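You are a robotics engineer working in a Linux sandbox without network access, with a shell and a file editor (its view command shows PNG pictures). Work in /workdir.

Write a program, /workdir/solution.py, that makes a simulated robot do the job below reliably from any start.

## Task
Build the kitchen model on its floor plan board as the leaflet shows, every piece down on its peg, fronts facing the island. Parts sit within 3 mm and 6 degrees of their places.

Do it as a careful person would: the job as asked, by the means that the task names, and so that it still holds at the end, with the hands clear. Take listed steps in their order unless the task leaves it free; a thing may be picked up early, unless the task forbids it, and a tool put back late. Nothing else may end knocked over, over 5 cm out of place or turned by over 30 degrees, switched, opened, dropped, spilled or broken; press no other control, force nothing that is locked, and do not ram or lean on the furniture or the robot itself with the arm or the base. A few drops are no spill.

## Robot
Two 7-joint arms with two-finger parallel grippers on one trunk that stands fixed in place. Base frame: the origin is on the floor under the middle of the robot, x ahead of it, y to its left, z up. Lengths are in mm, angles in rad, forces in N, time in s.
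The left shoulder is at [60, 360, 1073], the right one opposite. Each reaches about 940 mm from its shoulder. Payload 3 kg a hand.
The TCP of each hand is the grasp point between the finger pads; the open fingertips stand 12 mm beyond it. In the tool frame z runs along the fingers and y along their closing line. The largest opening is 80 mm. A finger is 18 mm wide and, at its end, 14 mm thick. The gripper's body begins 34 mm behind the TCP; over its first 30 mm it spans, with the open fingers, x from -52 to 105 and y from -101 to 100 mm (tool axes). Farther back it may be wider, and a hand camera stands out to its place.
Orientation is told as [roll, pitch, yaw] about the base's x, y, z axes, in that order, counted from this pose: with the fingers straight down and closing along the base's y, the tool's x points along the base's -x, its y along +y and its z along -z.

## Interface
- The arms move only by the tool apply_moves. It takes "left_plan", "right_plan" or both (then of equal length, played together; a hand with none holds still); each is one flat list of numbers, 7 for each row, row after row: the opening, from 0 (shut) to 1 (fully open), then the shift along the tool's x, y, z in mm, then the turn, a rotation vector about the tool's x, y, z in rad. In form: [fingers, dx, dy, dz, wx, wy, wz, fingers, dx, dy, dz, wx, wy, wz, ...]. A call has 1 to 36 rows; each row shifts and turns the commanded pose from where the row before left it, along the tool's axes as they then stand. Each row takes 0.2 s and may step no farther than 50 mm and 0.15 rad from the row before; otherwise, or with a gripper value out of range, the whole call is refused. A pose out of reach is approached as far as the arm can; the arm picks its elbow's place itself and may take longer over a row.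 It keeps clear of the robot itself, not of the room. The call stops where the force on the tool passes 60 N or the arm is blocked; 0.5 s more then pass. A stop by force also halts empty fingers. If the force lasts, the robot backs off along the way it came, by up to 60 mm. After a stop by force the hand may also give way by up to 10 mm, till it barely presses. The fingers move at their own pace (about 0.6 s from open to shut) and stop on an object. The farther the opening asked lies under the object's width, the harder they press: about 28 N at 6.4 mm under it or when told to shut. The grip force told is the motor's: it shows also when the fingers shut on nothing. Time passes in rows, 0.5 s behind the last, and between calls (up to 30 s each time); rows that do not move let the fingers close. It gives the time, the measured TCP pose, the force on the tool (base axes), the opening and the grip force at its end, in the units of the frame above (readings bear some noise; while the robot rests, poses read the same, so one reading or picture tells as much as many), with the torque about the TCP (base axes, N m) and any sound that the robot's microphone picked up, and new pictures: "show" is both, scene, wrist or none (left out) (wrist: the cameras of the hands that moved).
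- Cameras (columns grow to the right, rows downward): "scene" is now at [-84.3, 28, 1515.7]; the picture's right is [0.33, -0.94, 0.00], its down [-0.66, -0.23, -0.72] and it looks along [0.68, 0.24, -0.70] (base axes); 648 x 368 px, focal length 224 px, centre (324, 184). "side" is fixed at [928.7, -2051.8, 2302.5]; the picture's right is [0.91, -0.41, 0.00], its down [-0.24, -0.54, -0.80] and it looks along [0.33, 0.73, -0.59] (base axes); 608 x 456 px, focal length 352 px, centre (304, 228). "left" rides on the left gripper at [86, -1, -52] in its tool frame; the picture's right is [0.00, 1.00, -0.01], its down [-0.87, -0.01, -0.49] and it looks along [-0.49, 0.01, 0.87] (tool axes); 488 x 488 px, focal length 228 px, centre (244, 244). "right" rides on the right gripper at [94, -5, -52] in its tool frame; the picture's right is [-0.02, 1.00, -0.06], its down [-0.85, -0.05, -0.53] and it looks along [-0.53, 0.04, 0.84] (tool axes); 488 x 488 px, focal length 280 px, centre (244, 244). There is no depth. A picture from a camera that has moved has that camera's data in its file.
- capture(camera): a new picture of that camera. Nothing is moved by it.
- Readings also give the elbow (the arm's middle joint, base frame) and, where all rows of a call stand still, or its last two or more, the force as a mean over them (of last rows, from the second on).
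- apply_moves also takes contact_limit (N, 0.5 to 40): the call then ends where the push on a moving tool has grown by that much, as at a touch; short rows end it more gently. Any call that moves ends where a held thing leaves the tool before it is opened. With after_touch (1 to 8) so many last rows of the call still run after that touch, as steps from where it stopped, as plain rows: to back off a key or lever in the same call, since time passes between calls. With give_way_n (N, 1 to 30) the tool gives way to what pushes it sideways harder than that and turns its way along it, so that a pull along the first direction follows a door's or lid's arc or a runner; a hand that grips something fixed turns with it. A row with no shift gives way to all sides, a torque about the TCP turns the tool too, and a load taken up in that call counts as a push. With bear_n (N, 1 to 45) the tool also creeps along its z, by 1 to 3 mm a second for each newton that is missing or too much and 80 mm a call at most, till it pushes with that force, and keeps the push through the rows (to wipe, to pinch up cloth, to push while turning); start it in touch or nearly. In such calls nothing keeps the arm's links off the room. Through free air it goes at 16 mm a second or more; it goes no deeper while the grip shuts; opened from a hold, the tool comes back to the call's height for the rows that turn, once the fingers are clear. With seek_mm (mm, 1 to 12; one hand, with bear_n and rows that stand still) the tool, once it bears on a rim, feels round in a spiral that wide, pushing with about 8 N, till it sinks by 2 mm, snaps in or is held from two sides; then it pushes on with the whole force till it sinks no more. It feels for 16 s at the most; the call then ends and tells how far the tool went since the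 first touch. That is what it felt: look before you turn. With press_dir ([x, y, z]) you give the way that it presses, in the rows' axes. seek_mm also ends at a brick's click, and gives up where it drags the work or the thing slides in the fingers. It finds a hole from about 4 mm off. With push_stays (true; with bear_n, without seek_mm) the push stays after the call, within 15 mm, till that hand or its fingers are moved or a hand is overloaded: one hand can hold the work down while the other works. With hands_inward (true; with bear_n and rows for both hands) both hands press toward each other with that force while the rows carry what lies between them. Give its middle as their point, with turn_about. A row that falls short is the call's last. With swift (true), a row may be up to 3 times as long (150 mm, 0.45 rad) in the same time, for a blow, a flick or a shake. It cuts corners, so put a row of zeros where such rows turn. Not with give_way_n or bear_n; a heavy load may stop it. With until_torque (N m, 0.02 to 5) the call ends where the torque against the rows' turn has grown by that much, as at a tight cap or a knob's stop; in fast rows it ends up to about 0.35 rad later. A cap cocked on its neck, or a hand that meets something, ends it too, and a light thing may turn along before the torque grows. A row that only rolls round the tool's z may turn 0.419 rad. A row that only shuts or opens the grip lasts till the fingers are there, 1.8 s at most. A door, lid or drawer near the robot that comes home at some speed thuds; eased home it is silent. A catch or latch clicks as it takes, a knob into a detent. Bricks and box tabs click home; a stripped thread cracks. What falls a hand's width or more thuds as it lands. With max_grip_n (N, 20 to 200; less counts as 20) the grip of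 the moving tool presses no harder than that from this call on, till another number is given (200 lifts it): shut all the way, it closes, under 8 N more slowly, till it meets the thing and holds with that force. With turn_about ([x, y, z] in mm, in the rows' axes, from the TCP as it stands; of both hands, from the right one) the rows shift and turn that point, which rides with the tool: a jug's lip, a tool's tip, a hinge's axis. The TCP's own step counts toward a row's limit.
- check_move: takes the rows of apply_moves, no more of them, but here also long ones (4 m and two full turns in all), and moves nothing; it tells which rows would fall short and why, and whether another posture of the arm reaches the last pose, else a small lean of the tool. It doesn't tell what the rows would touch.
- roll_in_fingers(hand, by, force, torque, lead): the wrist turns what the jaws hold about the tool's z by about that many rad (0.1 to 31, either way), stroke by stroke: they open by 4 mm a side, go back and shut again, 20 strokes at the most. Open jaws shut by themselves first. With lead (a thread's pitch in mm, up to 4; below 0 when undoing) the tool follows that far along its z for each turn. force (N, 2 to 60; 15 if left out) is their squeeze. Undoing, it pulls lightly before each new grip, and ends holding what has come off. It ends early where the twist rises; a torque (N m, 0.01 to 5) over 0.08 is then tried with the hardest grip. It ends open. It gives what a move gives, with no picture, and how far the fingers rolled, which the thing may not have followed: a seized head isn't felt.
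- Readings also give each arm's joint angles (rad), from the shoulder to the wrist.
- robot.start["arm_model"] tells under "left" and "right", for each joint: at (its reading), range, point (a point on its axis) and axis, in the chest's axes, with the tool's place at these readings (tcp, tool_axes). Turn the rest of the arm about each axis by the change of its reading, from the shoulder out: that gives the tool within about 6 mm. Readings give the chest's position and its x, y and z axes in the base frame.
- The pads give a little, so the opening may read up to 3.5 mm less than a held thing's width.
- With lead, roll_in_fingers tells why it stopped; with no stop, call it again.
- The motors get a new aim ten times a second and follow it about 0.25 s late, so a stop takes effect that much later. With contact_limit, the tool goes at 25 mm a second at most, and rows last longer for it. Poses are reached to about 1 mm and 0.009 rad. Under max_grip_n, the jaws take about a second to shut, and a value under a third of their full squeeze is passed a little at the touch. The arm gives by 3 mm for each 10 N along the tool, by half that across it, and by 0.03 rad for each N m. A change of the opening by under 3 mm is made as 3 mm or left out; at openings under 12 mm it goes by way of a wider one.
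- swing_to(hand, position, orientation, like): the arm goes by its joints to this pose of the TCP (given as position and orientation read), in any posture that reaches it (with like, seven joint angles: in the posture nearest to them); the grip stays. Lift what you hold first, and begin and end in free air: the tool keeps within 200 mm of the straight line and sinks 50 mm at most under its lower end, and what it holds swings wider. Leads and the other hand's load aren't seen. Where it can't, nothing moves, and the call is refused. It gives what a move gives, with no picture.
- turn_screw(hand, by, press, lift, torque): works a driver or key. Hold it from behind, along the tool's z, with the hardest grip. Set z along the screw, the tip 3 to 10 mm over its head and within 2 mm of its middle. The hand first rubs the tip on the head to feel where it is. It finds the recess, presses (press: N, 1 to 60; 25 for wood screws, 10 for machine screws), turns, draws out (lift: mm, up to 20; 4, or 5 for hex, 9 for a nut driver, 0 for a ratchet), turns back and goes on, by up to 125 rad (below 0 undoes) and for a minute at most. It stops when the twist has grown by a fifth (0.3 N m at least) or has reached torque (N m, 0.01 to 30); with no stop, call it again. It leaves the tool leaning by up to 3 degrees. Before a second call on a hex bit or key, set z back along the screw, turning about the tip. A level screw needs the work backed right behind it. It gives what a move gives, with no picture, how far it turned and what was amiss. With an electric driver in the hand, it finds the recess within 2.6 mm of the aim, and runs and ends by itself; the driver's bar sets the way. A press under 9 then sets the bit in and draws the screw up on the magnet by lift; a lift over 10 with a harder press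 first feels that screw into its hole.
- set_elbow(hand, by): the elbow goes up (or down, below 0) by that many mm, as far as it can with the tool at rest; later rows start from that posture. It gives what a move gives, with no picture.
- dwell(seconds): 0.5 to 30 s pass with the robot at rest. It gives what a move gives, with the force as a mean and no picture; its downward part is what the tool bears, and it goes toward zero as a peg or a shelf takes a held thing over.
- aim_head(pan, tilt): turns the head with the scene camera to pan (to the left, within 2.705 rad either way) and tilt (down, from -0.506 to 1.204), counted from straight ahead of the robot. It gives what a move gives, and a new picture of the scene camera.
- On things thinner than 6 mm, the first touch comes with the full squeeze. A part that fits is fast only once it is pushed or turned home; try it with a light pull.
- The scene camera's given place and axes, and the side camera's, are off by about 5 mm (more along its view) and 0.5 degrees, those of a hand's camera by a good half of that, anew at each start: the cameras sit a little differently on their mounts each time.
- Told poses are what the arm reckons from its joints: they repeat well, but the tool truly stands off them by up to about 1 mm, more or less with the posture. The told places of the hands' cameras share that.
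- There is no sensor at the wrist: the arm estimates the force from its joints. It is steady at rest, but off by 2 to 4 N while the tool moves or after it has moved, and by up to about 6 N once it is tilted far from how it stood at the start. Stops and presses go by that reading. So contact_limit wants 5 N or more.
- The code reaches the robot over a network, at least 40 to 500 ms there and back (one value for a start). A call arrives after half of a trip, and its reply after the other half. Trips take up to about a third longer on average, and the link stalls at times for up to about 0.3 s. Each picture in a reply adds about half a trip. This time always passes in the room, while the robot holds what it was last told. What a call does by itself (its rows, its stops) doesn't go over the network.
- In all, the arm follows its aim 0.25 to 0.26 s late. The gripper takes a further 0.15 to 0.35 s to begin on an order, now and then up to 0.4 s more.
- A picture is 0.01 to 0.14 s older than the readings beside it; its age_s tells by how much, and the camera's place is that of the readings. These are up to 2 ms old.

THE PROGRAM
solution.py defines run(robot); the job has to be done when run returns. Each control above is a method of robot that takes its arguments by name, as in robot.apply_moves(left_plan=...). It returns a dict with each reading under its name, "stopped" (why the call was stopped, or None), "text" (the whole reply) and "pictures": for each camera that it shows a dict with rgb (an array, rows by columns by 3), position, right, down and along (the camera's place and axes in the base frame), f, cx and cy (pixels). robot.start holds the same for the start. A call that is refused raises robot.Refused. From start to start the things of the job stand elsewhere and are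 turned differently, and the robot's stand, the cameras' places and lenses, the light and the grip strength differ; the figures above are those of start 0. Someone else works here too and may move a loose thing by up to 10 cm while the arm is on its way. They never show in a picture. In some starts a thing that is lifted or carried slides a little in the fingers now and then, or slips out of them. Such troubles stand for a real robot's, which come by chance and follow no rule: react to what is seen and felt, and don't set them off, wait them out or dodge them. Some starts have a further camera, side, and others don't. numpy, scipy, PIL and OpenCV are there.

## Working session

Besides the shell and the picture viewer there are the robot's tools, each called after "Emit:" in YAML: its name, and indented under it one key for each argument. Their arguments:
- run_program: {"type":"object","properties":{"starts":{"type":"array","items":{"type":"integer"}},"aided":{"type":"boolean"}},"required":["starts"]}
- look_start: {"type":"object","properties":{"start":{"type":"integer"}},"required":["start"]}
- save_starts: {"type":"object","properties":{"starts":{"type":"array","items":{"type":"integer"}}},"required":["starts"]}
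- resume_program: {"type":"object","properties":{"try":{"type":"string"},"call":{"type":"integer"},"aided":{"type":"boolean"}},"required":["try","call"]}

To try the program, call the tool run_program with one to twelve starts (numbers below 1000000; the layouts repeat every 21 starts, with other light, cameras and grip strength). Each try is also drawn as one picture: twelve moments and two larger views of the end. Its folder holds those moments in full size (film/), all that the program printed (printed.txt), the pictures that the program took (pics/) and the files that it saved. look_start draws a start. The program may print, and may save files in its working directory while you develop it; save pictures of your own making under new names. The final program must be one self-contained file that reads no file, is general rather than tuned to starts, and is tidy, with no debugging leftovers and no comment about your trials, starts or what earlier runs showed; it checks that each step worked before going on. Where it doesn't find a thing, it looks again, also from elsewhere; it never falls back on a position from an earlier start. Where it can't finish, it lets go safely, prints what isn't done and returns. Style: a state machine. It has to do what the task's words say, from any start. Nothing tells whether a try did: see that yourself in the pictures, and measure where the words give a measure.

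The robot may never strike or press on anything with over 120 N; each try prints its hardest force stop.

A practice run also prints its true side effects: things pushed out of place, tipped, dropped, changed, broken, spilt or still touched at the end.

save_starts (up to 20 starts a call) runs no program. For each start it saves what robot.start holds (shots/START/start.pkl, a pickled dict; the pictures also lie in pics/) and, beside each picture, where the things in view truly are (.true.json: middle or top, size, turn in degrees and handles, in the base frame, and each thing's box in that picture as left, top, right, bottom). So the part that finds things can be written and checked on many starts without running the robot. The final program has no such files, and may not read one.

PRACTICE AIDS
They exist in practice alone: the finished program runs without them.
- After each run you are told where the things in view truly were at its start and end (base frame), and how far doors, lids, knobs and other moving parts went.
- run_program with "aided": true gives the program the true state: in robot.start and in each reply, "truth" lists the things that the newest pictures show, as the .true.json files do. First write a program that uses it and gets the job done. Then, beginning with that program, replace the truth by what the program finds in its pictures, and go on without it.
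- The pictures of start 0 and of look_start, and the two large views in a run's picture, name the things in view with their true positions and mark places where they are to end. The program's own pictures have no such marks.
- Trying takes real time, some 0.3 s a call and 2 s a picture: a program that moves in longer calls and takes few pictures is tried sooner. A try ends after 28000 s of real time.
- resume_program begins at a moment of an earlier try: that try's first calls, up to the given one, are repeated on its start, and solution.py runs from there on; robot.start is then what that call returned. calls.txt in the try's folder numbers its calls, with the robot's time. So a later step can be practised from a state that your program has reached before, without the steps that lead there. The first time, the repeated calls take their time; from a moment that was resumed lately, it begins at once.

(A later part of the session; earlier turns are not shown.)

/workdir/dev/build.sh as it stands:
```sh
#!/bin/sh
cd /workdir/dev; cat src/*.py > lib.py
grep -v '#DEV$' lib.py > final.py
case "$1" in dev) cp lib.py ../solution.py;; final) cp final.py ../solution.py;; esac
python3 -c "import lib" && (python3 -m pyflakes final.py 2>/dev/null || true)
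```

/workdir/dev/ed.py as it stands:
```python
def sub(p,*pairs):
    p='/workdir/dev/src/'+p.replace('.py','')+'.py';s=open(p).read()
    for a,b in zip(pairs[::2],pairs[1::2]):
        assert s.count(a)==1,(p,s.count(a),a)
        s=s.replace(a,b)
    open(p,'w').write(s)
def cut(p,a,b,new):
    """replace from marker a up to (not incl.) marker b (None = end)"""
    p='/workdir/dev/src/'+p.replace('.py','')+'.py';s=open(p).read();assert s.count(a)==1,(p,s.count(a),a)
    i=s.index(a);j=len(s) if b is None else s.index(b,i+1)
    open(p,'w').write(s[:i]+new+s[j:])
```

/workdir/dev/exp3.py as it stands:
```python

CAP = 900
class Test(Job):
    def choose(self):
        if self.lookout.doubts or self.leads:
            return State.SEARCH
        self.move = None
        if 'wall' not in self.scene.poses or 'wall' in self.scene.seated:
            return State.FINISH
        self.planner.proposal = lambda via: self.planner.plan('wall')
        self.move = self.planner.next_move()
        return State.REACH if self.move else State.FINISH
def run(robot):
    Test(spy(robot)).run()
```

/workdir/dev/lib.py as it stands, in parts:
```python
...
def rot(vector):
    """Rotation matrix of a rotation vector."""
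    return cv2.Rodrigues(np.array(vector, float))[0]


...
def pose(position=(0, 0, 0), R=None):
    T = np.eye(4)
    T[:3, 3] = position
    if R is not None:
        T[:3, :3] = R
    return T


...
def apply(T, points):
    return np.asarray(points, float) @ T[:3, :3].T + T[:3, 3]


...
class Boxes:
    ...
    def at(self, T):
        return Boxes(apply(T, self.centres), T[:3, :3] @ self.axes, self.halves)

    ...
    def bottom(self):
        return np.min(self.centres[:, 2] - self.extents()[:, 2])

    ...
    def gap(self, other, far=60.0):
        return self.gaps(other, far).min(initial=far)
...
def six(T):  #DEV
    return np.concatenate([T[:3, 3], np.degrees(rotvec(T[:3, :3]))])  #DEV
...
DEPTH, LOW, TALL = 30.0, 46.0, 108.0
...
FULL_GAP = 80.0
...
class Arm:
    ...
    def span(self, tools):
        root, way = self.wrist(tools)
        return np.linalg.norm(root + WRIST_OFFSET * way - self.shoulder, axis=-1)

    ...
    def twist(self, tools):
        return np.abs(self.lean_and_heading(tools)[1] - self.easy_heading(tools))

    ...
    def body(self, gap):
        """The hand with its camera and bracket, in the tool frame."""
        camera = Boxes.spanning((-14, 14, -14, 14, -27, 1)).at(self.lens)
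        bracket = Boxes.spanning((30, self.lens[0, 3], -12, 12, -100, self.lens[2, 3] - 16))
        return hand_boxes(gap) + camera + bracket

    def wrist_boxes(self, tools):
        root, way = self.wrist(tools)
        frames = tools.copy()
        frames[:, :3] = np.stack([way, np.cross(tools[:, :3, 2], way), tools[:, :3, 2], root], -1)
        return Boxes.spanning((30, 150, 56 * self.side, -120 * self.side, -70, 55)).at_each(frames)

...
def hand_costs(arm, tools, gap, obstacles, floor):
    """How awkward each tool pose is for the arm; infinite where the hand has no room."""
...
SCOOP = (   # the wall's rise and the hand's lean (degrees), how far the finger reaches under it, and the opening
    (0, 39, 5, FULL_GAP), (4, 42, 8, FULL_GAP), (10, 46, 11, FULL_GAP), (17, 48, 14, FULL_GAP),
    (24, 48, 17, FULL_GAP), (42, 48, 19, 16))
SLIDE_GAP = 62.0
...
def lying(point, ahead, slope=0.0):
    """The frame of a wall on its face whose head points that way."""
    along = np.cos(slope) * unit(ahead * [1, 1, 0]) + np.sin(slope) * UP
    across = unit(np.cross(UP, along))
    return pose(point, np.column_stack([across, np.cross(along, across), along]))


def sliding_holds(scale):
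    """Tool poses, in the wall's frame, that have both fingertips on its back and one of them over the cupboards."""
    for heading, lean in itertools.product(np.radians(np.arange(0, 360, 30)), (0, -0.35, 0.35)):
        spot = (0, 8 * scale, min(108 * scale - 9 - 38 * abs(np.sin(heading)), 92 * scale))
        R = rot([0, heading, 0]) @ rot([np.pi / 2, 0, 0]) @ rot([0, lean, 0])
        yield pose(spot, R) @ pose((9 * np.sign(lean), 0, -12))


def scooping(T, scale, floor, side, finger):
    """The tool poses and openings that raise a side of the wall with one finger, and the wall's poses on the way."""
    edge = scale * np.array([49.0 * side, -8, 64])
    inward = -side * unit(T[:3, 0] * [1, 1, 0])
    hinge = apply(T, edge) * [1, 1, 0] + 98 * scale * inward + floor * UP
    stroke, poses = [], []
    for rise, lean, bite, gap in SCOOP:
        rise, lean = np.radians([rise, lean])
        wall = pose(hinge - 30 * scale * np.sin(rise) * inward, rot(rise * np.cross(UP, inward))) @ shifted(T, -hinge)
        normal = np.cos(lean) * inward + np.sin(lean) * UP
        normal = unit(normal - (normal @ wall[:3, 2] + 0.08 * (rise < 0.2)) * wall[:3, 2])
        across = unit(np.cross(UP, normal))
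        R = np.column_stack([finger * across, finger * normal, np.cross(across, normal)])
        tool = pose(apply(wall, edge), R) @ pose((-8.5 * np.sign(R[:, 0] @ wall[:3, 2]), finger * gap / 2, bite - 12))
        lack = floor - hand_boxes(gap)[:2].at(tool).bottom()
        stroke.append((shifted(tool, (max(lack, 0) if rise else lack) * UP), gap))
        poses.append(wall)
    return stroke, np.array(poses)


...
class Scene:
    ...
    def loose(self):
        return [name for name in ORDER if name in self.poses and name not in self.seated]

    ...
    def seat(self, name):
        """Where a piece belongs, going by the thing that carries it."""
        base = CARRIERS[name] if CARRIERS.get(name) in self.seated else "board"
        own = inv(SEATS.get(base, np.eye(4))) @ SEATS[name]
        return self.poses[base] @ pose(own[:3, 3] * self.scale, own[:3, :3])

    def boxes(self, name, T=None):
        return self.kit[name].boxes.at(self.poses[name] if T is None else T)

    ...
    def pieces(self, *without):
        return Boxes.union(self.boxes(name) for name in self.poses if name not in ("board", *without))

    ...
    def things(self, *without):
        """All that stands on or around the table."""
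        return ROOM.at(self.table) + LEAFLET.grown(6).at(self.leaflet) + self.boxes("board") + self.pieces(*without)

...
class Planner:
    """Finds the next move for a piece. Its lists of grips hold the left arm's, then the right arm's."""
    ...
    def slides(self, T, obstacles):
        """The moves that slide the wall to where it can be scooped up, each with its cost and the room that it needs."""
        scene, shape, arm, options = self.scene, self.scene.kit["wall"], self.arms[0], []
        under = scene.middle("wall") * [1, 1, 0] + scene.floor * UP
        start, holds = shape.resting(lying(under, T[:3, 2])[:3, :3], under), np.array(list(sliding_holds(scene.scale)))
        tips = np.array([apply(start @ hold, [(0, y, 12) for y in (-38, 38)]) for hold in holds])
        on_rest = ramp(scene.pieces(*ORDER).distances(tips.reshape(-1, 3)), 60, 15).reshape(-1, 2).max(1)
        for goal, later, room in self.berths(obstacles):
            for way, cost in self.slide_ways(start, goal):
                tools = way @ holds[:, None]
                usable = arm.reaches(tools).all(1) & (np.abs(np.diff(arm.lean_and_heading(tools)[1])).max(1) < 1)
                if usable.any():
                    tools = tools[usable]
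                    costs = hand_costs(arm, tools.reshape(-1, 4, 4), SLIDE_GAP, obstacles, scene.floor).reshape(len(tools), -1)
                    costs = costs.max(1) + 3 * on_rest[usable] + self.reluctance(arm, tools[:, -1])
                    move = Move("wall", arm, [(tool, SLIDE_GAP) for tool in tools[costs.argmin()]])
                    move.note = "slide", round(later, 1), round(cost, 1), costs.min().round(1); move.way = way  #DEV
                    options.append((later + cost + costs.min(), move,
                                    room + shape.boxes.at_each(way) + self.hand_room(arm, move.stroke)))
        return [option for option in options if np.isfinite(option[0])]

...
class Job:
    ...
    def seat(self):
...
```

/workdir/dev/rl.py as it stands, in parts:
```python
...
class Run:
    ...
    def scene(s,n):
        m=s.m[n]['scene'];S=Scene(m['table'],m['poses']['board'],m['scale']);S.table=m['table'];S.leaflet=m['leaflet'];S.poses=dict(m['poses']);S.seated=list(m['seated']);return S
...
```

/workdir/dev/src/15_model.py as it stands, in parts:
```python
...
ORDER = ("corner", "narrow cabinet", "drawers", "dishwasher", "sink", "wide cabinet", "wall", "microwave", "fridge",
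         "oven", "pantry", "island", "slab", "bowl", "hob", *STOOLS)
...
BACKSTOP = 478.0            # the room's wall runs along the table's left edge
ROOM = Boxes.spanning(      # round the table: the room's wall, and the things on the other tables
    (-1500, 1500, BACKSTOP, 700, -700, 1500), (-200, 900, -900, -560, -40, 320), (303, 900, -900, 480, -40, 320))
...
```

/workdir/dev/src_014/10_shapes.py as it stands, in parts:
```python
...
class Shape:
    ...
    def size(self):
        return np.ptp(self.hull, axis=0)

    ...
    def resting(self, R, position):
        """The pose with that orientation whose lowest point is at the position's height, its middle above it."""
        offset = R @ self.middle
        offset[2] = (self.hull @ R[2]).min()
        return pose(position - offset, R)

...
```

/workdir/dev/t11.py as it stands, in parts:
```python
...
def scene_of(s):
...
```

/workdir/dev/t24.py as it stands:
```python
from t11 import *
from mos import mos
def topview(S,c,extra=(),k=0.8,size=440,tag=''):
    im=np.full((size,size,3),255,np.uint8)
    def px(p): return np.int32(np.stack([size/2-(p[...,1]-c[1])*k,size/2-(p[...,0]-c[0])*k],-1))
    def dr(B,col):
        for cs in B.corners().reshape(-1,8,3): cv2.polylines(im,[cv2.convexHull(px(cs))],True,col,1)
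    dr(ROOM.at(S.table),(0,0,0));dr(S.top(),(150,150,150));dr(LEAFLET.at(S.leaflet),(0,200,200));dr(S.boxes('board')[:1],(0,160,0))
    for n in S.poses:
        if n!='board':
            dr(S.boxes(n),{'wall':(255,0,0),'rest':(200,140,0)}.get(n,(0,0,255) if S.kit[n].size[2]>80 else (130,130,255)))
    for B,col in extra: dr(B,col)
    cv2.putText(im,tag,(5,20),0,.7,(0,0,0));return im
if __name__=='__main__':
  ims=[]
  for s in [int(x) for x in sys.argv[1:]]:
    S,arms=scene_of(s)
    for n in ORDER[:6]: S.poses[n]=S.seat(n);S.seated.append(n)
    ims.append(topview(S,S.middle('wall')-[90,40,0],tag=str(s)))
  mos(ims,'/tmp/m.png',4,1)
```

View /tmp/m.png

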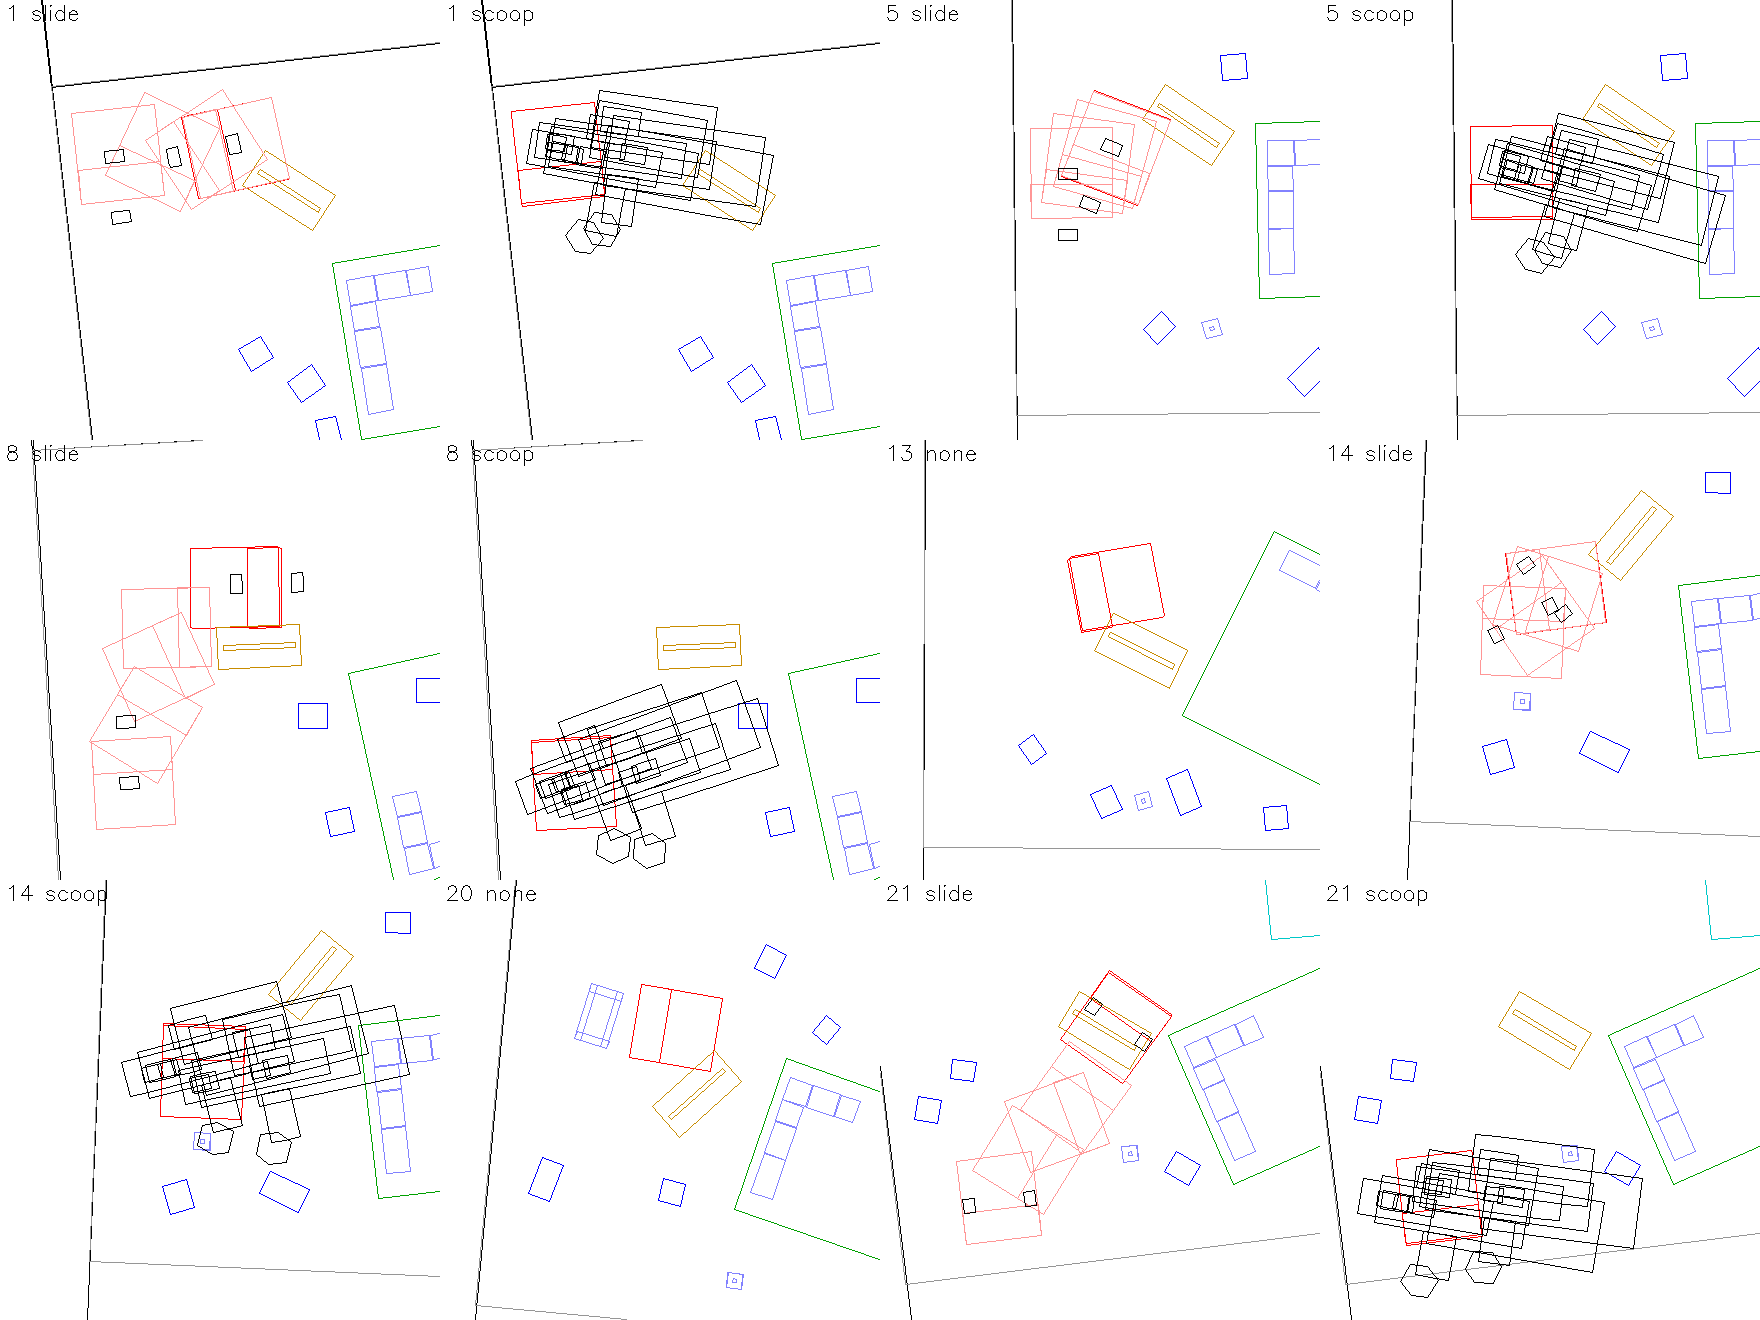

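```bash
cd /workdir/dev; python3 - <<'EOF'
from ed import *
sub('50_grips','38 * abs(np.sin(heading))','38 * abs(np.cos(heading))')
EOF
sh build.sh; cat > t26.py <<'EOF'
from t24 import *
for s in [int(x) for x in sys.argv[1:]]:
    S,arms=scene_of(s);P=Planner(S,arms);a=arms[0]
    for n in ORDER[:6]: S.poses[n]=S.seat(n);S.seated.append(n)
    fixed=S.things(*S.loose());shape=S.kit['wall'];print('==',s,six(S.table))
    for x in range(-210,241,60):
      for head in (-1,1):
        point = apply(S.table, (x, BACKSTOP - shape.size[0] / 2, 0))
        T=shape.resting(lying(point, head * S.table[:3, 0], .2)[:3, :3], point)
        out=[]
        for finger in (-1,1):
            st,ps=scooping(T,S.scale,S.floor,-np.sign(T[:3,0]@S.table[:3,1]),finger);tools=np.array([t for t,g in st])
            def gp(o): return [round((a.body(g).at(t)+a.wrist_boxes(t[None])).gap(o)) for t,g in st]
            print(x,head,finger,'span',a.span(tools).max().round(),'tw',a.twist(tools).max().round(1),'room',gp(ROOM.at(S.table)),'oth',min(gp(S.pieces(*S.loose())+S.boxes('board'))),'low',[round(a.body(g)[4:].at(t).bottom()-S.floor) for t,g in st],[round(hand_costs(a,t[None],g,fixed,S.floor-3)[0],1) for t,g in st])
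EOF
python3 t26.py 13 20 | sed 's/np.float64//g'; grep -n "ROOM\b\|BACKSTOP" src/15_model.py src/10_shapes.py src/30_find.py
```

```text
== 13 [614.5   98.5  745.     0.     0.    -0.15]
-210 -1 -1 span 269.0 tw 2.7 room [1, 6, 13, 16, 12, 22] oth 60 low [8, 9, 11, 16, 24, 21] [(inf), (3.3), (inf), (2.4), (2.7), (2.5)]
-210 -1 1 span 269.0 tw 0.5 room [2, 7, 13, 17, 13, 22] oth 60 low [8, 8, 11, 15, 23, 20] [(inf), (2.3), (1.6), (1.6), (1.8), (1.7)]
-210 1 -1 span 315.0 tw 2.2 room [1, 6, 13, 16, 12, 22] oth 60 low [8, 9, 11, 16, 24, 21] [(inf), (2.9), (2.2), (2.1), (2.4), (2.1)]
-210 1 1 span 315.0 tw 1.1 room [2, 7, 13, 17, 13, 22] oth 60 low [8, 8, 11, 15, 23, 20] [(inf), (2.4), (1.7), (1.7), (1.9), (1.8)]
-150 -1 -1 span 322.0 tw 2.7 room [1, 6, 13, 16, 12, 22] oth 60 low [8, 9, 11, 16, 24, 21] [(inf), (3.2), (inf), (2.4), (2.7), (2.5)]
-150 -1 1 span 322.0 tw 0.5 room [2, 7, 13, 17, 13, 22] oth 60 low [8, 8, 11, 15, 23, 20] [(inf), (2.3), (1.6), (1.6), (1.8), (1.7)]
-150 1 -1 span 373.0 tw 2.2 room [1, 6, 13, 16, 12, 22] oth 54 low [8, 9, 11, 16, 24, 21] [(inf), (2.9), (2.2), (2.1), (2.3), (2.1)]
-150 1 1 span 373.0 tw 1.1 room [2, 7, 13, 17, 13, 22] oth 52 low [8, 8, 11, 15, 23, 20] [(inf), (2.4), (1.7), (1.7), (1.9), (1.8)]
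-90 -1 -1 span 378.0 tw 2.7 room [1, 6, 13, 16, 12, 22] oth 39 low [8, 9, 11, 16, 24, 21] [(inf), (3.2), (inf), (2.4), (2.7), (2.5)]
-90 -1 1 span 378.0 tw 0.5 room [2, 7, 13, 17, 13, 22] oth 38 low [8, 8, 11, 15, 23, 20] [(inf), (2.3), (1.6), (1.6), (1.8), (1.7)]
-90 1 -1 span 432.0 tw 2.2 room [1, 6, 13, 16, 12, 22] oth 37 low [8, 9, 11, 16, 24, 21] [(inf), (2.9), (2.2), (2.1), (2.3), (2.1)]
-90 1 1 span 432.0 tw 1.1 room [2, 7, 13, 17, 13, 22] oth 34 low [8, 8, 11, 15, 23, 20] [(inf), (2.4), (1.7), (1.7), (1.9), (1.8)]
-30 -1 -1 span 434.0 tw 2.7 room [1, 6, 13, 16, 12, 22] oth 31 low [8, 9, 11, 16, 24, 21] [(inf), (3.2), (inf), (2.4), (2.7), (2.5)]
-30 -1 1 span 434.0 tw 0.5 room [2, 7, 13, 17, 13, 22] oth 28 low [8, 8, 11, 15, 23, 20] [(inf), (2.3), (1.6), (1.6), (1.8), (1.7)]
-30 1 -1 span 491.0 tw 2.2 room [1, 6, 13, 16, 12, 22] oth 33 low [8, 9, 11, 16, 24, 21] [(inf), (2.9), (2.2), (2.1), (2.3), (2.1)]
-30 1 1 span 491.0 tw 1.1 room [2, 7, 13, 17, 13, 22] oth 30 low [8, 8, 11, 15, 23, 20] [(inf), (2.4), (1.7), (1.7), (1.9), (1.8)]
30 -1 -1 span 492.0 tw 2.7 room [1, 6, 13, 16, 12, 22] oth 45 low [8, 9, 11, 16, 24, 21] [(inf), (3.2), (2.5), (2.4), (2.7), (2.5)]
30 -1 1 span 492.0 tw 0.5 room [2, 7, 13, 17, 13, 22] oth 42 low [8, 8, 11, 15, 23, 20] [(inf), (2.3), (1.6), (1.6), (1.8), (1.7)]
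30 1 -1 span 550.0 tw 2.2 room [1, 6, 13, 16, 12, 22] oth 59 low [8, 9, 11, 16, 24, 21] [(inf), (2.9), (2.1), (2.1), (2.3), (2.1)]
30 1 1 span 550.0 tw 1.1 room [2, 7, 13, 17, 13, 22] oth 57 low [8, 8, 11, 15, 23, 20] [(inf), (2.4), (1.7), (1.7), (1.9), (1.8)]
90 -1 -1 span 550.0 tw 2.7 room [1, 6, 13, 16, 12, 22] oth 51 low [8, 9, 11, 16, 24, 21] [(inf), (3.2), (2.5), (2.4), (2.7), (2.5)]
90 -1 1 span 550.0 tw 0.5 room [2, 7, 13, 17, 13, 22] oth 51 low [8, 8, 11, 15, 23, 20] [(inf), (2.3), (1.6), (1.6), (1.8), (1.7)]
90 1 -1 span 609.0 tw 2.1 room [1, 6, 13, 16, 12, 22] oth 60 low [8, 9, 11, 16, 24, 21] [(inf), (2.9), (2.1), (2.1), (2.3), (2.1)]
90 1 1 span 609.0 tw 1.1 room [2, 7, 13, 17, 13, 22] oth 60 low [8, 8, 11, 15, 23, 20] [(inf), (2.4), (1.7), (1.7), (1.9), (1.8)]
150 -1 -1 span 608.0 tw 2.7 room [1, 6, 13, 16, 12, 22] oth 46 low [8, 9, 11, 16, 24, 21] [(inf), (3.2), (2.5), (2.4), (2.7), (2.5)]
150 -1 1 span 608.0 tw 0.5 room [2, 7, 13, 17, 13, 22] oth 46 low [8, 8, 11, 15, 23, 20] [(inf), (2.3), (1.6), (1.6), (1.8), (1.7)]
150 1 -1 span 668.0 tw 2.1 room [1, 6, 13, 16, 12, 22] oth 60 low [8, 9, 11, 16, 24, 21] [(inf), (2.9), (2.1), (2.1), (2.3), (2.1)]
150 1 1 span 668.0 tw 1.1 room [2, 7, 13, 17, 13, 22] oth 60 low [8, 8, 11, 15, 23, 20] [(inf), (2.4), (1.7), (1.7), (1.9), (1.8)]
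210 -1 -1 span 667.0 tw 2.7 room [-12, -10, -7, -10, -10, -3] oth 60 low [8, 9, 11, 16, 24, 21] [(inf), (inf), (inf), (inf), (inf), (inf)]
210 -1 1 span 667.0 tw 0.5 room [2, 7, 13, 17, 13, 22] oth 60 low [8, 8, 11, 15, 23, 20] [(inf), (2.3), (1.6), (1.6), (1.8), (1.7)]
210 1 -1 span 728.0 tw 2.1 room [-23, -23, -24, -24, -24, -30] oth 60 low [8, 9, 11, 16, 24, 21] [(inf), (inf), (inf), (inf), (inf), (inf)]
210 1 1 span 728.0 tw 1.1 room [-10, -14, -21, -13, -14, -23] oth 60 low [8, 8, 11, 15, 23, 20] [(inf), (inf), (inf), (inf), (inf), (inf)]
== 20 [609.83  98.69 750.     0.     0.    -5.26]
-210 -1 -1 span 293.0 tw 2.9 room [0, 5, 12, 16, 12, 21] oth 60 low [8, 9, 11, 16, 23, 20] [(inf), (inf), (inf), (inf), (inf), (inf)]
-210 -1 1 span 293.0 tw 0.4 room [1, 6, 13, 16, 12, 22] oth 60 low [8, 8, 10, 15, 23, 20] [(inf), (2.4), (1.6), (1.6), (1.8), (1.6)]
-210 1 -1 span 333.0 tw 2.3 room [0, 5, 12, 16, 12, 21] oth 60 low [8, 9, 11, 16, 23, 20] [(inf), (3.1), (2.3), (2.2), (2.5), (2.2)]
-210 1 1 span 333.0 tw 1.0 room [1, 6, 13, 16, 12, 22] oth 60 low [8, 8, 10, 15, 23, 20] [(inf), (2.4), (1.7), (1.7), (1.9), (1.7)]
-150 -1 -1 span 346.0 tw 2.9 room [0, 5, 12, 16, 12, 21] oth 60 low [8, 9, 11, 16, 23, 20] [(inf), (inf), (inf), (inf), (inf), (inf)]
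-150 -1 1 span 346.0 tw 0.4 room [1, 6, 13, 16, 12, 22] oth 60 low [8, 8, 10, 15, 23, 20] [(inf), (2.4), (1.6), (1.6), (1.8), (1.6)]
-150 1 -1 span 391.0 tw 2.3 room [0, 5, 12, 16, 12, 21] oth 53 low [8, 9, 11, 16, 23, 20] [(inf), (3.0), (2.3), (2.2), (2.5), (2.2)]
-150 1 1 span 391.0 tw 1.0 room [1, 6, 13, 16, 12, 22] oth 51 low [8, 8, 10, 15, 23, 20] [(inf), (2.4), (1.7), (1.7), (1.9), (1.7)]
-90 -1 -1 span 400.0 tw 2.8 room [0, 5, 12, 16, 12, 21] oth 45 low [8, 9, 11, 16, 23, 20] [(inf), (inf), (inf), (inf), (inf), (inf)]
-90 -1 1 span 400.0 tw 0.4 room [1, 6, 13, 16, 12, 22] oth 44 low [8, 8, 10, 15, 23, 20] [(inf), (2.4), (1.6), (1.6), (1.8), (1.6)]
-90 1 -1 span 449.0 tw 2.3 room [0, 5, 12, 16, 12, 21] oth 29 low [8, 9, 11, 16, 23, 20] [(inf), (3.0), (2.3), (2.2), (2.5), (2.2)]
-90 1 1 span 449.0 tw 1.0 room [1, 6, 13, 16, 12, 22] oth 26 low [8, 8, 10, 15, 23, 20] [(inf), (2.5), (1.8), (1.7), (1.9), (1.7)]
-30 -1 -1 span 456.0 tw 2.8 room [0, 5, 12, 16, 12, 21] oth 18 low [8, 9, 11, 16, 23, 20] [(inf), (inf), (inf), (inf), (inf), (inf)]
-30 -1 1 span 456.0 tw 0.4 room [1, 6, 13, 16, 12, 22] oth 17 low [8, 8, 10, 15, 23, 20] [(inf), (2.4), (1.6), (1.6), (1.8), (1.6)]
-30 1 -1 span 508.0 tw 2.2 room [0, 5, 12, 16, 12, 21] oth 17 low [8, 9, 11, 16, 23, 20] [(inf), (3.0), (2.3), (2.2), (2.5), (2.2)]
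-30 1 1 span 508.0 tw 1.0 room [1, 6, 13, 16, 12, 22] oth 17 low [8, 8, 10, 15, 23, 20] [(inf), (2.5), (1.8), (1.7), (1.9), (1.7)]
30 -1 -1 span 513.0 tw 2.8 room [0, 5, 12, 16, 12, 21] oth 32 low [8, 9, 11, 16, 23, 20] [(inf), (inf), (inf), (2.5), (inf), (inf)]
30 -1 1 span 513.0 tw 0.4 room [1, 6, 13, 16, 12, 22] oth 29 low [8, 8, 10, 15, 23, 20] [(inf), (2.4), (1.6), (1.6), (1.8), (1.7)]
30 1 -1 span 567.0 tw 2.2 room [0, 5, 12, 16, 12, 21] oth 49 low [8, 9, 11, 16, 23, 20] [(inf), (3.0), (2.3), (2.2), (2.5), (2.2)]
30 1 1 span 567.0 tw 1.0 room [1, 6, 13, 16, 12, 22] oth 47 low [8, 8, 10, 15, 23, 20] [(inf), (2.5), (1.8), (1.7), (1.9), (1.8)]
90 -1 -1 span 571.0 tw 2.8 room [0, 5, 12, 16, 12, 21] oth 47 low [8, 9, 11, 16, 23, 20] [(inf), (inf), (inf), (2.5), (inf), (inf)]
90 -1 1 span 571.0 tw 0.4 room [1, 6, 13, 16, 12, 22] oth 47 low [8, 8, 10, 15, 23, 20] [(inf), (2.4), (1.6), (1.6), (1.8), (1.7)]
90 1 -1 span 626.0 tw 2.2 room [0, 5, 12, 16, 12, 21] oth 60 low [8, 9, 11, 16, 23, 20] [(inf), (3.0), (2.3), (2.2), (2.5), (2.2)]
90 1 1 span 626.0 tw 1.0 room [1, 6, 13, 16, 12, 22] oth 60 low [8, 8, 10, 15, 23, 20] [(inf), (2.5), (1.8), (1.7), (1.9), (1.8)]
150 -1 -1 span 629.0 tw 2.8 room [0, 5, 12, 16, 12, 21] oth 40 low [8, 9, 11, 16, 23, 20] [(inf), (inf), (inf), (2.5), (inf), (inf)]
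150 -1 1 span 629.0 tw 0.4 room [1, 6, 13, 16, 12, 22] oth 40 low [8, 8, 10, 15, 23, 20] [(inf), (2.4), (1.6), (1.6), (1.8), (1.7)]
150 1 -1 span 685.0 tw 2.2 room [0, 5, 12, 16, 12, 21] oth 60 low [8, 9, 11, 16, 23, 20] [(inf), (3.0), (2.3), (2.2), (2.4), (2.2)]
150 1 1 span 685.0 tw 1.0 room [1, 6, 13, 16, 12, 22] oth 60 low [8, 8, 10, 15, 23, 20] [(inf), (2.5), (1.8), (1.7), (1.9), (1.8)]
210 -1 -1 span 687.0 tw 2.8 room [-18, -16, -13, -15, -15, -9] oth 58 low [8, 9, 11, 16, 23, 20] [(inf), (inf), (inf), (inf), (inf), (inf)]
210 -1 1 span 687.0 tw 0.4 room [1, 6, 13, 16, 12, 22] oth 58 low [8, 8, 10, 15, 23, 20] [(inf), (2.4), (1.6), (1.6), (1.8), (1.7)]
210 1 -1 span 744.0 tw 2.2 room [-23, -23, -24, -25, -24, -30] oth 60 low [8, 9, 11, 16, 23, 20] [(inf), (inf), (inf), (inf), (inf), (inf)]
210 1 1 span 744.0 tw 1.0 room [-10, -14, -21, -13, -14, -23] oth 60 low [8, 8, 10, 15, 23, 20] [(inf), (inf), (inf), (inf), (inf), (inf)]
src/15_model.py:106:BACKSTOP = 478.0            # the room's wall runs along the table's left edge
src/15_model.py:107:ROOM = Boxes.spanning(      # round the table: the room's wall, and the things on the other tables
src/15_model.py:108:    (-1500, 1500, BACKSTOP, 700, -700, 1500), (-200, 900, -900, -560, -40, 320), (303, 900, -900, 480, -40, 320))
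```

```bash
cd /workdir/dev; python3 - <<'EOF'
from ed import *
sub('50_grips','(0, 39, 5, FULL_GAP), (4, 42, 8, FULL_GAP), (10, 46, 11, FULL_GAP)','(0, 41.5, 5, FULL_GAP), (4, 44, 8, FULL_GAP), (10, 46, 11, FULL_GAP)')
EOF
sh build.sh; timeout 560 python3 t25.py 1 5 8 13 14 20 21 2>&1 | cut -c1-220 | grep -v '^route\|^move' | sed 's/np.float64//g' | tail -70
```

```text
== 1 True [867.68 333.72 787.23] [-0.21  0.97 -0.14] -0.01
tipping 8.315 ('slide', (2.5), (2.7), (3.1)) ('fridge',)
  time 5.2 fridge True
tipping 8.315 ('slide', (2.5), (2.7), (3.1)) ()
  time 4.6 wall True
  entry [858.   399.07 795.17 -17.11 159.12   3.02] [ 0.34  0.07 -0.94] tip z 31.807385861864077
tipping 2.538 ('scoop', 1, 20, 654) ()
  time 0.0 wall True
== 5 True [898.84 523.94 749.78] [-0.93  0.36  0.07] 0.0
tipping 5.003 ('slide', (2.9), (0.4), (1.7)) ('oven',)
  time 3.3 oven True
tipping 5.003 ('slide', (2.9), (0.4), (1.7)) ()
  time 3.0 wall True
  entry [ 831.86  553.58  777.62 -106.25 -124.53  -18.79] [-0.05  0.34 -0.94] tip z 31.257359735754676
tipping 2.949 ('scoop', 1, 50, 649) ()
  time 0.0 wall True
== 8 True [905.49 524.   752.36] [ 0.02 -0.98  0.2 ] -0.09
  time 2.4 None None
== 13 True [646.8  286.96 757.79] [-0.16  0.97  0.19] 0.13
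tipping 5.679 ('slide', (2.6), (1.6), (1.5)) ()
  time 5.2 wall True
  entry [641.19 342.83 787.9  -12.9  159.48   2.28] [ 0.34  0.06 -0.94] tip z 28.541081023007678
tipping 2.634 ('scoop', 1, 20, 502) ()
  time 0.0 wall True
== 14 True [821.   395.68 749.4 ] [-0.13  0.99  0.04] 0.0
tipping 4.275 ('slide', (3.6), (0.4), (0.3)) ()
  time 3.6 wall True
  entry [811.77 465.55 773.14  35.09 176.55   0.  ] [ 0.  0. -1.] tip z 31.142482171555002
tipping 3.557 ('scoop', 1, 80, 661) ()
  time 0.0 wall True
== 20 True [690.81 302.55 767.41] [0.17 0.99 0.04] 0.0
tipping 4.452 ('slide', (3.7), (0.6), (0.1)) ('island',)
  time 5.4 island True
tipping 4.452 ('slide', (3.7), (0.6), (0.1)) ()
  time 5.0 wall True
  entry [705.36 388.56 790.37 137.49 116.18   0.  ] [ 0. -0. -1.] tip z 28.37120359013386
tipping 3.695 ('scoop', 1, 80, 551) ()
  time 0.0 wall True
== 21 True [752.41 427.64 778.48] [ 0.81 -0.57 -0.14] -0.01
tipping 16.328 ('slide', (3.5), (9.7), (3.1)) ('fridge', 'oven')
  time 3.9 fridge True
tipping 16.328 ('slide', (3.5), (9.7), (3.1)) ('oven',)
  time 3.7 oven True
tipping 16.328 ('slide', (3.5), (9.7), (3.1)) ()
  time 3.4 wall True
  entry [827.61 374.2  780.51  48.79 153.08  -8.63] [ 0.28 -0.2  -0.94] tip z 29.150173014377174
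tipping 3.466 ('scoop', 1, 80, 434) ()
  time 0.0 wall True
```

```bash
cd /workdir/dev; python3 - <<'EOF'
from ed import *
cut('50_grips','def sliding_holds','def scooping','''def sliding_holds(scale):
    """Tool poses, in the wall's frame, that have both fingertips on its back and one of them over the cupboards."""
    for heading, lean in itertools.product(np.radians(np.arange(0, 360, 30)), (0, -0.33, 0.33, -0.65, 0.65)):
        R = rot([0, heading, 0]) @ rot([np.pi / 2, 0, 0]) @ rot([0, lean, 0])
        across, along = (SLIDE_GAP / 2 + 7) * np.abs(R[[0, 2], 1])
        for x in (0, -26, 26) if across < 1 else (0,):
            spot = (x * scale, 8 * scale, min(TALL * scale - 9 - along, 92 * scale))
            yield pose(spot, R) @ pose((9 * np.sign(lean), 0, -12))


''')
sub('65_plan','''        start, holds = shape.resting(lying(under, T[:3, 2])[:3, :3], under), np.array(list(sliding_holds(scene.scale)))
''','''        start = shape.resting(lying(under, T[:3, 2])[:3, :3], under)
        holds = np.array(list(sliding_holds(scene.scale)))
        holds = holds[np.argsort(hand_costs(arm, start @ holds, SLIDE_GAP, obstacles, scene.floor))[:36]]
''')
EOF
sh build.sh; timeout 560 python3 t25.py 1 5 8 13 14 20 21 2>&1 | cut -c1-220 | grep -v '^route\|^move' | sed 's/np.float64//g' | grep '==\|()\|None\|entry'
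```

```text
== 1 True [867.68 333.72 787.23] [-0.21  0.97 -0.14] -0.01
tipping 7.539 ('slide', (2.5), (2.7), (2.3)) ()
  entry [880.6  403.99 795.81 -15.27 142.07   5.15] [ 0.59  0.13 -0.8 ] tip z 31.80738586186419
tipping 2.538 ('scoop', 1, 20, 654) ()
== 5 True [898.84 523.94 749.78] [-0.93  0.36  0.07] 0.0
tipping 4.809 ('slide', (2.9), (0.4), (1.5)) ()
  entry [848.63 577.1  777.53 -92.8  134.88  15.45] [ 0.12  0.3  -0.95] tip z 31.257359735754562
tipping 2.949 ('scoop', 1, 50, 649) ()
== 8 True [905.49 524.   752.36] [ 0.02 -0.98  0.2 ] -0.09
tipping 9.194 ('slide', (3.5), (2.8), (2.9)) ()
  entry [ 906.24  461.02  785.46 -170.15   -2.04  -57.33] [ 0.61  0.01 -0.8 ] tip z 30.46342380430451
tipping 3.55 ('scoop', -1, 20, 702) ()
== 13 True [646.8  286.96 757.79] [-0.16  0.97  0.19] 0.13
tipping 5.124 ('slide', (3.7), (1.3), (0.1)) ()
  entry [ 661.32  346.11  785.54   14.51 -179.41   -0.  ] [-0.  0. -1.] tip z 28.54108102300779
tipping 3.731 ('scoop', 1, 80, 579) ()
== 14 True [821.   395.68 749.4 ] [-0.13  0.99  0.04] 0.0
tipping 4.275 ('slide', (3.6), (0.4), (0.3)) ()
  entry [811.77 465.55 773.14  35.09 176.55   0.  ] [ 0.  0. -1.] tip z 31.142482171555002
tipping 3.557 ('scoop', 1, 80, 661) ()
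== 20 True [690.81 302.55 767.41] [0.17 0.99 0.04] 0.0
tipping 4.452 ('slide', (3.7), (0.6), (0.1)) ()
  entry [705.36 388.56 790.37 137.49 116.18   0.  ] [ 0. -0. -1.] tip z 28.37120359013386
tipping 3.695 ('scoop', 1, 80, 551) ()
== 21 True [752.41 427.64 778.48] [ 0.81 -0.57 -0.14] -0.01
tipping 14.659 ('slide', (2.5), (8.8), (3.3)) ()
  entry [ 783.8   374.31  778.15   82.62 -159.92   -0.  ] [-0.  0. -1.] tip z 29.150173014377174
tipping 2.548 ('scoop', 1, 20, 507) ()
```

View /tmp/m.png

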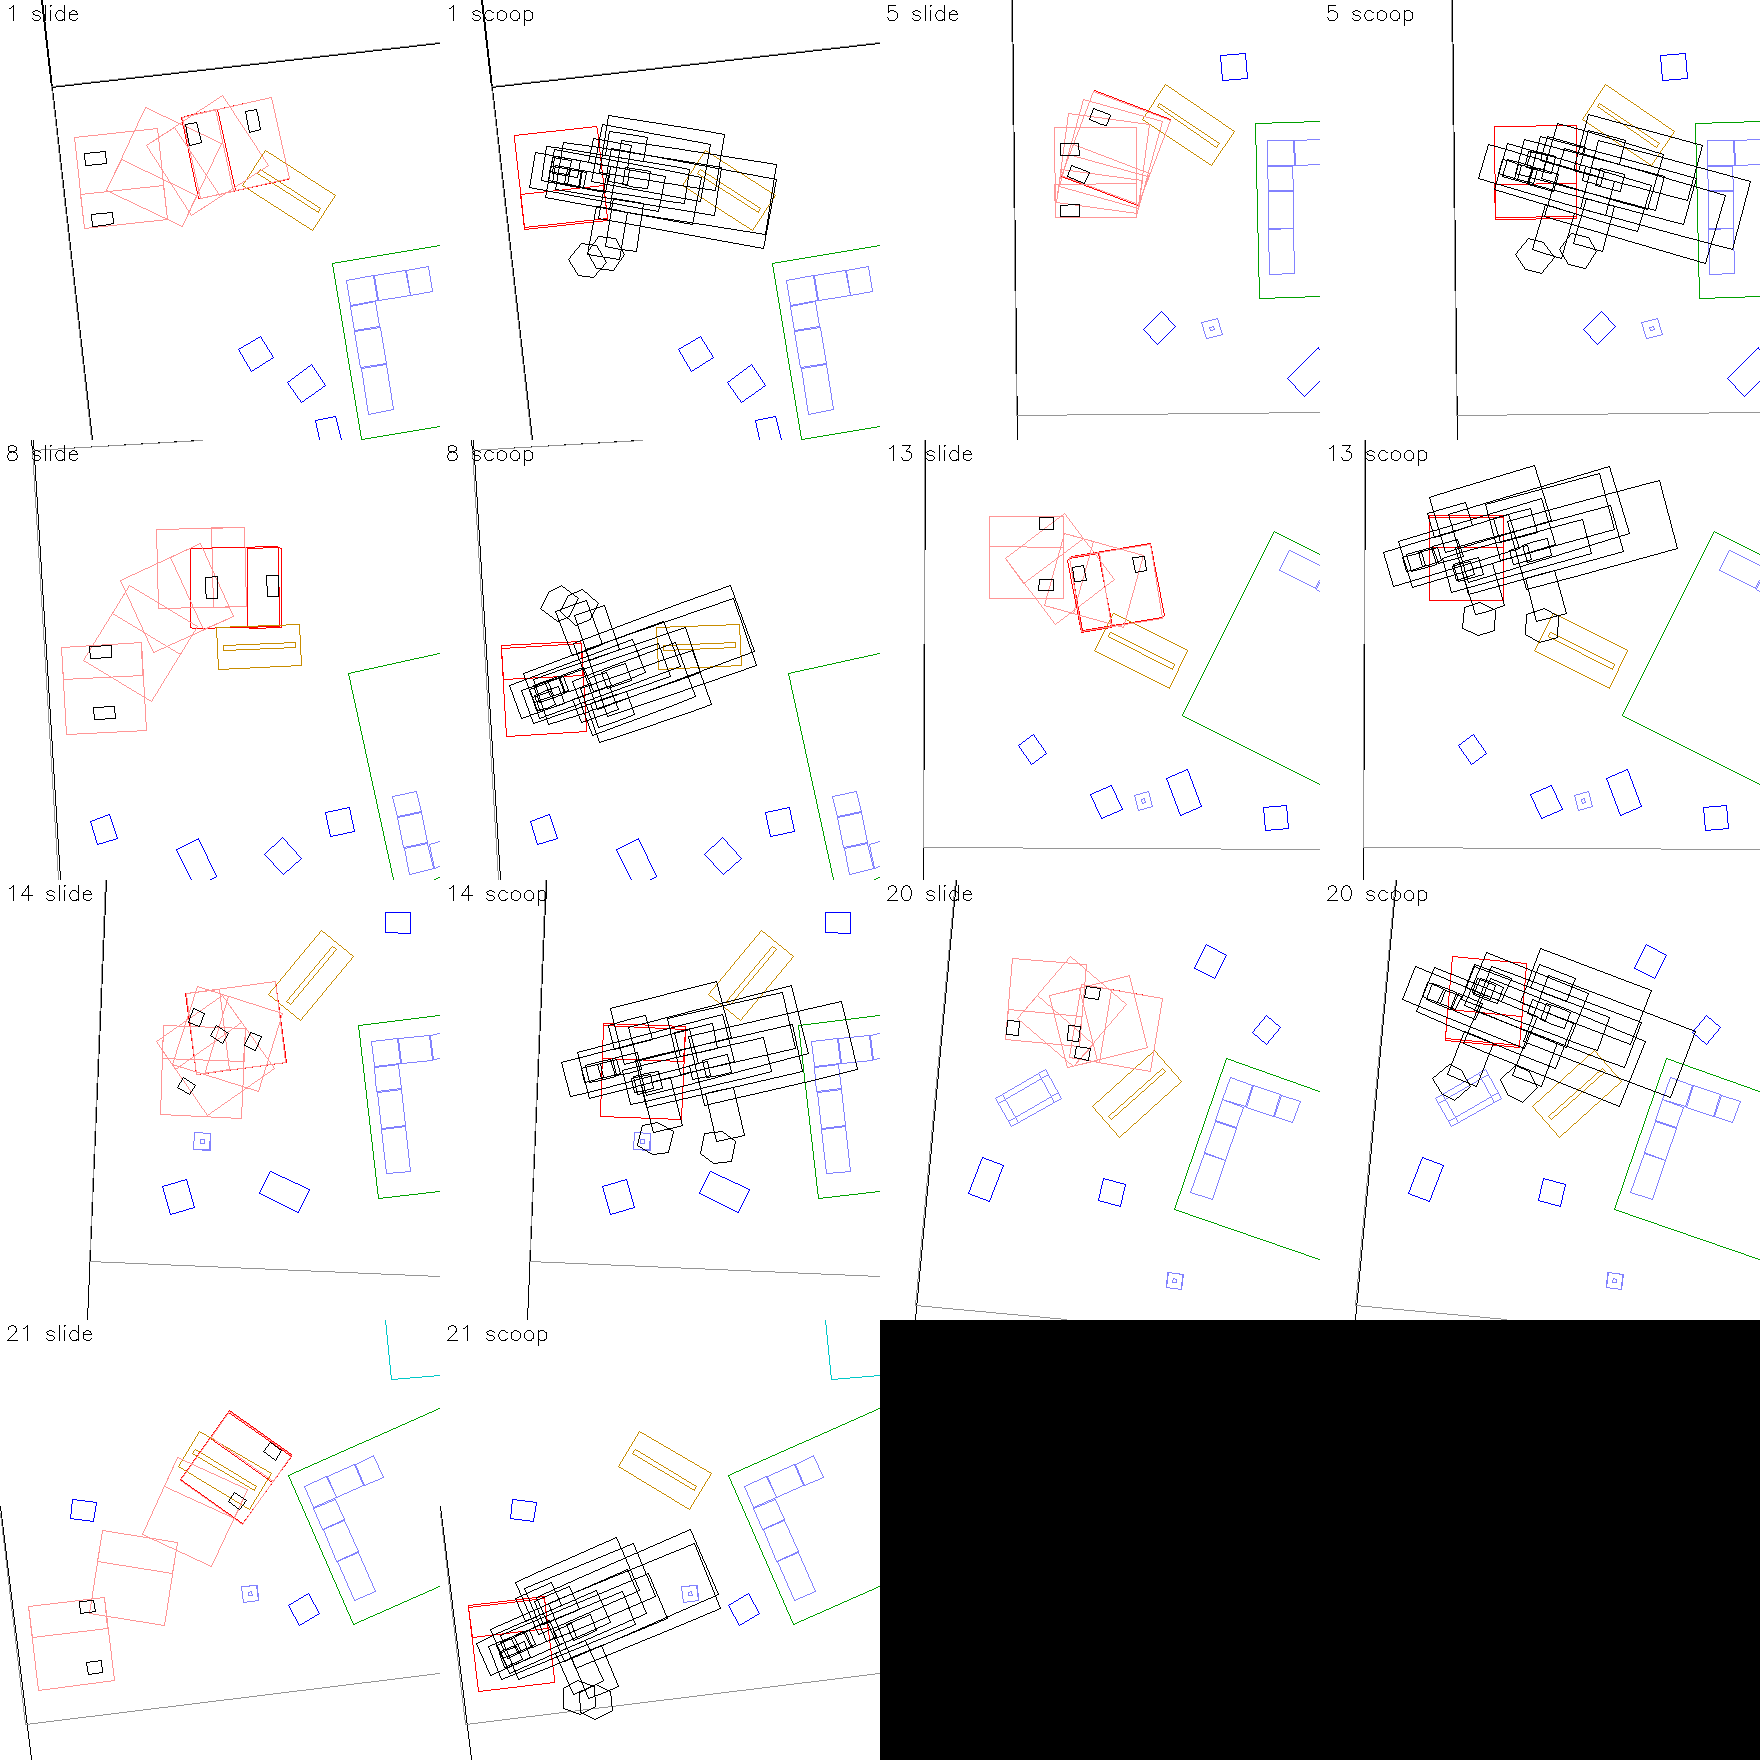

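```bash
cd /workdir/dev; cat lib.py exp3.py > ../solution.py; cat src/01_dev.py
```

```text
import sys, time, pickle  #DEV
np.set_printoptions(precision=2, suppress=True, linewidth=200)  #DEV
CAP = 2700; LOG = [sys.stdout]; SPY = [None]  #DEV
def log(*a):  #DEV
    print(*[np.round(x, 3) if isinstance(x, (float, np.floating)) or (isinstance(x, tuple) and x and isinstance(x[0], float)) else x for x in a], file=LOG[0], flush=True)  #DEV
def six(T):  #DEV
    return np.concatenate([T[:3, 3], np.degrees(rotvec(T[:3, :3]))])  #DEV
TRUE_NAMES={"corner block":"corner","narrow cabinet block":"narrow cabinet","drawer block":"drawers","dishwasher block":"dishwasher","sink block":"sink","wide cabinet block":"wide cabinet","microwave block":"microwave","fridge block":"fridge","oven block":"oven","pantry block":"pantry","cupboard wall block":"wall","island block":"island","model island slab":"slab","hob block":"hob","model bowl piece":"bowl","model stool piece":"stool","peg rest":"rest","floor plan board":"board"}  #DEV
class Spy:  #DEV
    def __init__(s, r): s.r = r; s.T = {}; s.now = []; s.n = 0; s.file = open('shots.pkl', 'wb'); s.note(r.start); pickle.dump({k: v for k, v in r.start.items() if k != 'pictures'}, s.file)  #DEV
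    def note(s, rep):  #DEV
        if rep.get('pictures'): s.now = rep.get('truth', [])  #DEV
        for t in rep.get('truth', []) if rep.get('pictures') else []:  #DEV
            n = TRUE_NAMES.get(t['name'])  #DEV
            if n and n != 'stool':  #DEV
                o = s.T.get(n); s.T[n] = t  #DEV
                if o and (np.linalg.norm(np.subtract(o['centre'], t['centre'])) > 2.5 or abs(o['tilt'] - t['tilt']) > 3): log('  TRUE moved', n, o['centre'], '->', t['centre'], o['yaw'], '->', t['yaw'], 'tilt', t['tilt'])  #DEV
    def __getattr__(s, k):  #DEV
        v = getattr(s.r, k)  #DEV
        if k in ('start', 'Refused'): return v  #DEV
        def f(**kw):  #DEV
            s.n += 1; rep = v(**kw); s.note(rep); s.cam = kw.get('camera'); return rep  #DEV
        return f  #DEV
def spy(robot):  #DEV
    LOG[0] = open('log.txt', 'w'); SPY[0] = Spy(robot); return SPY[0]  #DEV
def record(scene, shot):  #DEV
    s = SPY[0]  #DEV
    if s: log('  pic', s.n, s.cam); pickle.dump(dict(n=s.n, cam=s.cam, told=shot.told, f=shot.f, centre=shot.centre, mount=shot.mount.copy(), tool=shot.tool, blockers=shot.blockers.__dict__, truth=s.now, scene=scene and dict(table=scene.table, scale=scene.scale, leaflet=scene.leaflet, poses=dict(scene.poses), seated=list(scene.seated))), s.file); s.file.flush()  #DEV
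def compare(scene, names):  #DEV
    s = SPY[0]  #DEV
    for n in names if s else ():  #DEV
        ts = [t for t in s.now if TRUE_NAMES.get(t['name']) == 'stool'] if n in STOOLS else [s.T[n]] if n in s.T else []  #DEV
        if ts and n in scene.poses:  #DEV
            c = scene.middle(n); t = min(ts, key=lambda t: np.linalg.norm(c - t['centre'])); m = turns_alike(n)  #DEV
            log('  ERR' if t in s.now else '  err(old)', n, (c - t['centre']).round(1), 'yaw', round(np.degrees(wrap((yaw_of(scene.poses[n]) - np.radians(t['yaw'])) * m) / m) * (m < 3), 1), 'tilt', round(np.degrees(np.arccos(min(1, scene.poses[n][2, 2]))), 1), t['tilt'])  #DEV
def report():  #DEV
    import resource; log('cpu', time.process_time(), resource.getrusage(0).ru_maxrss // 1024)  #DEV
```

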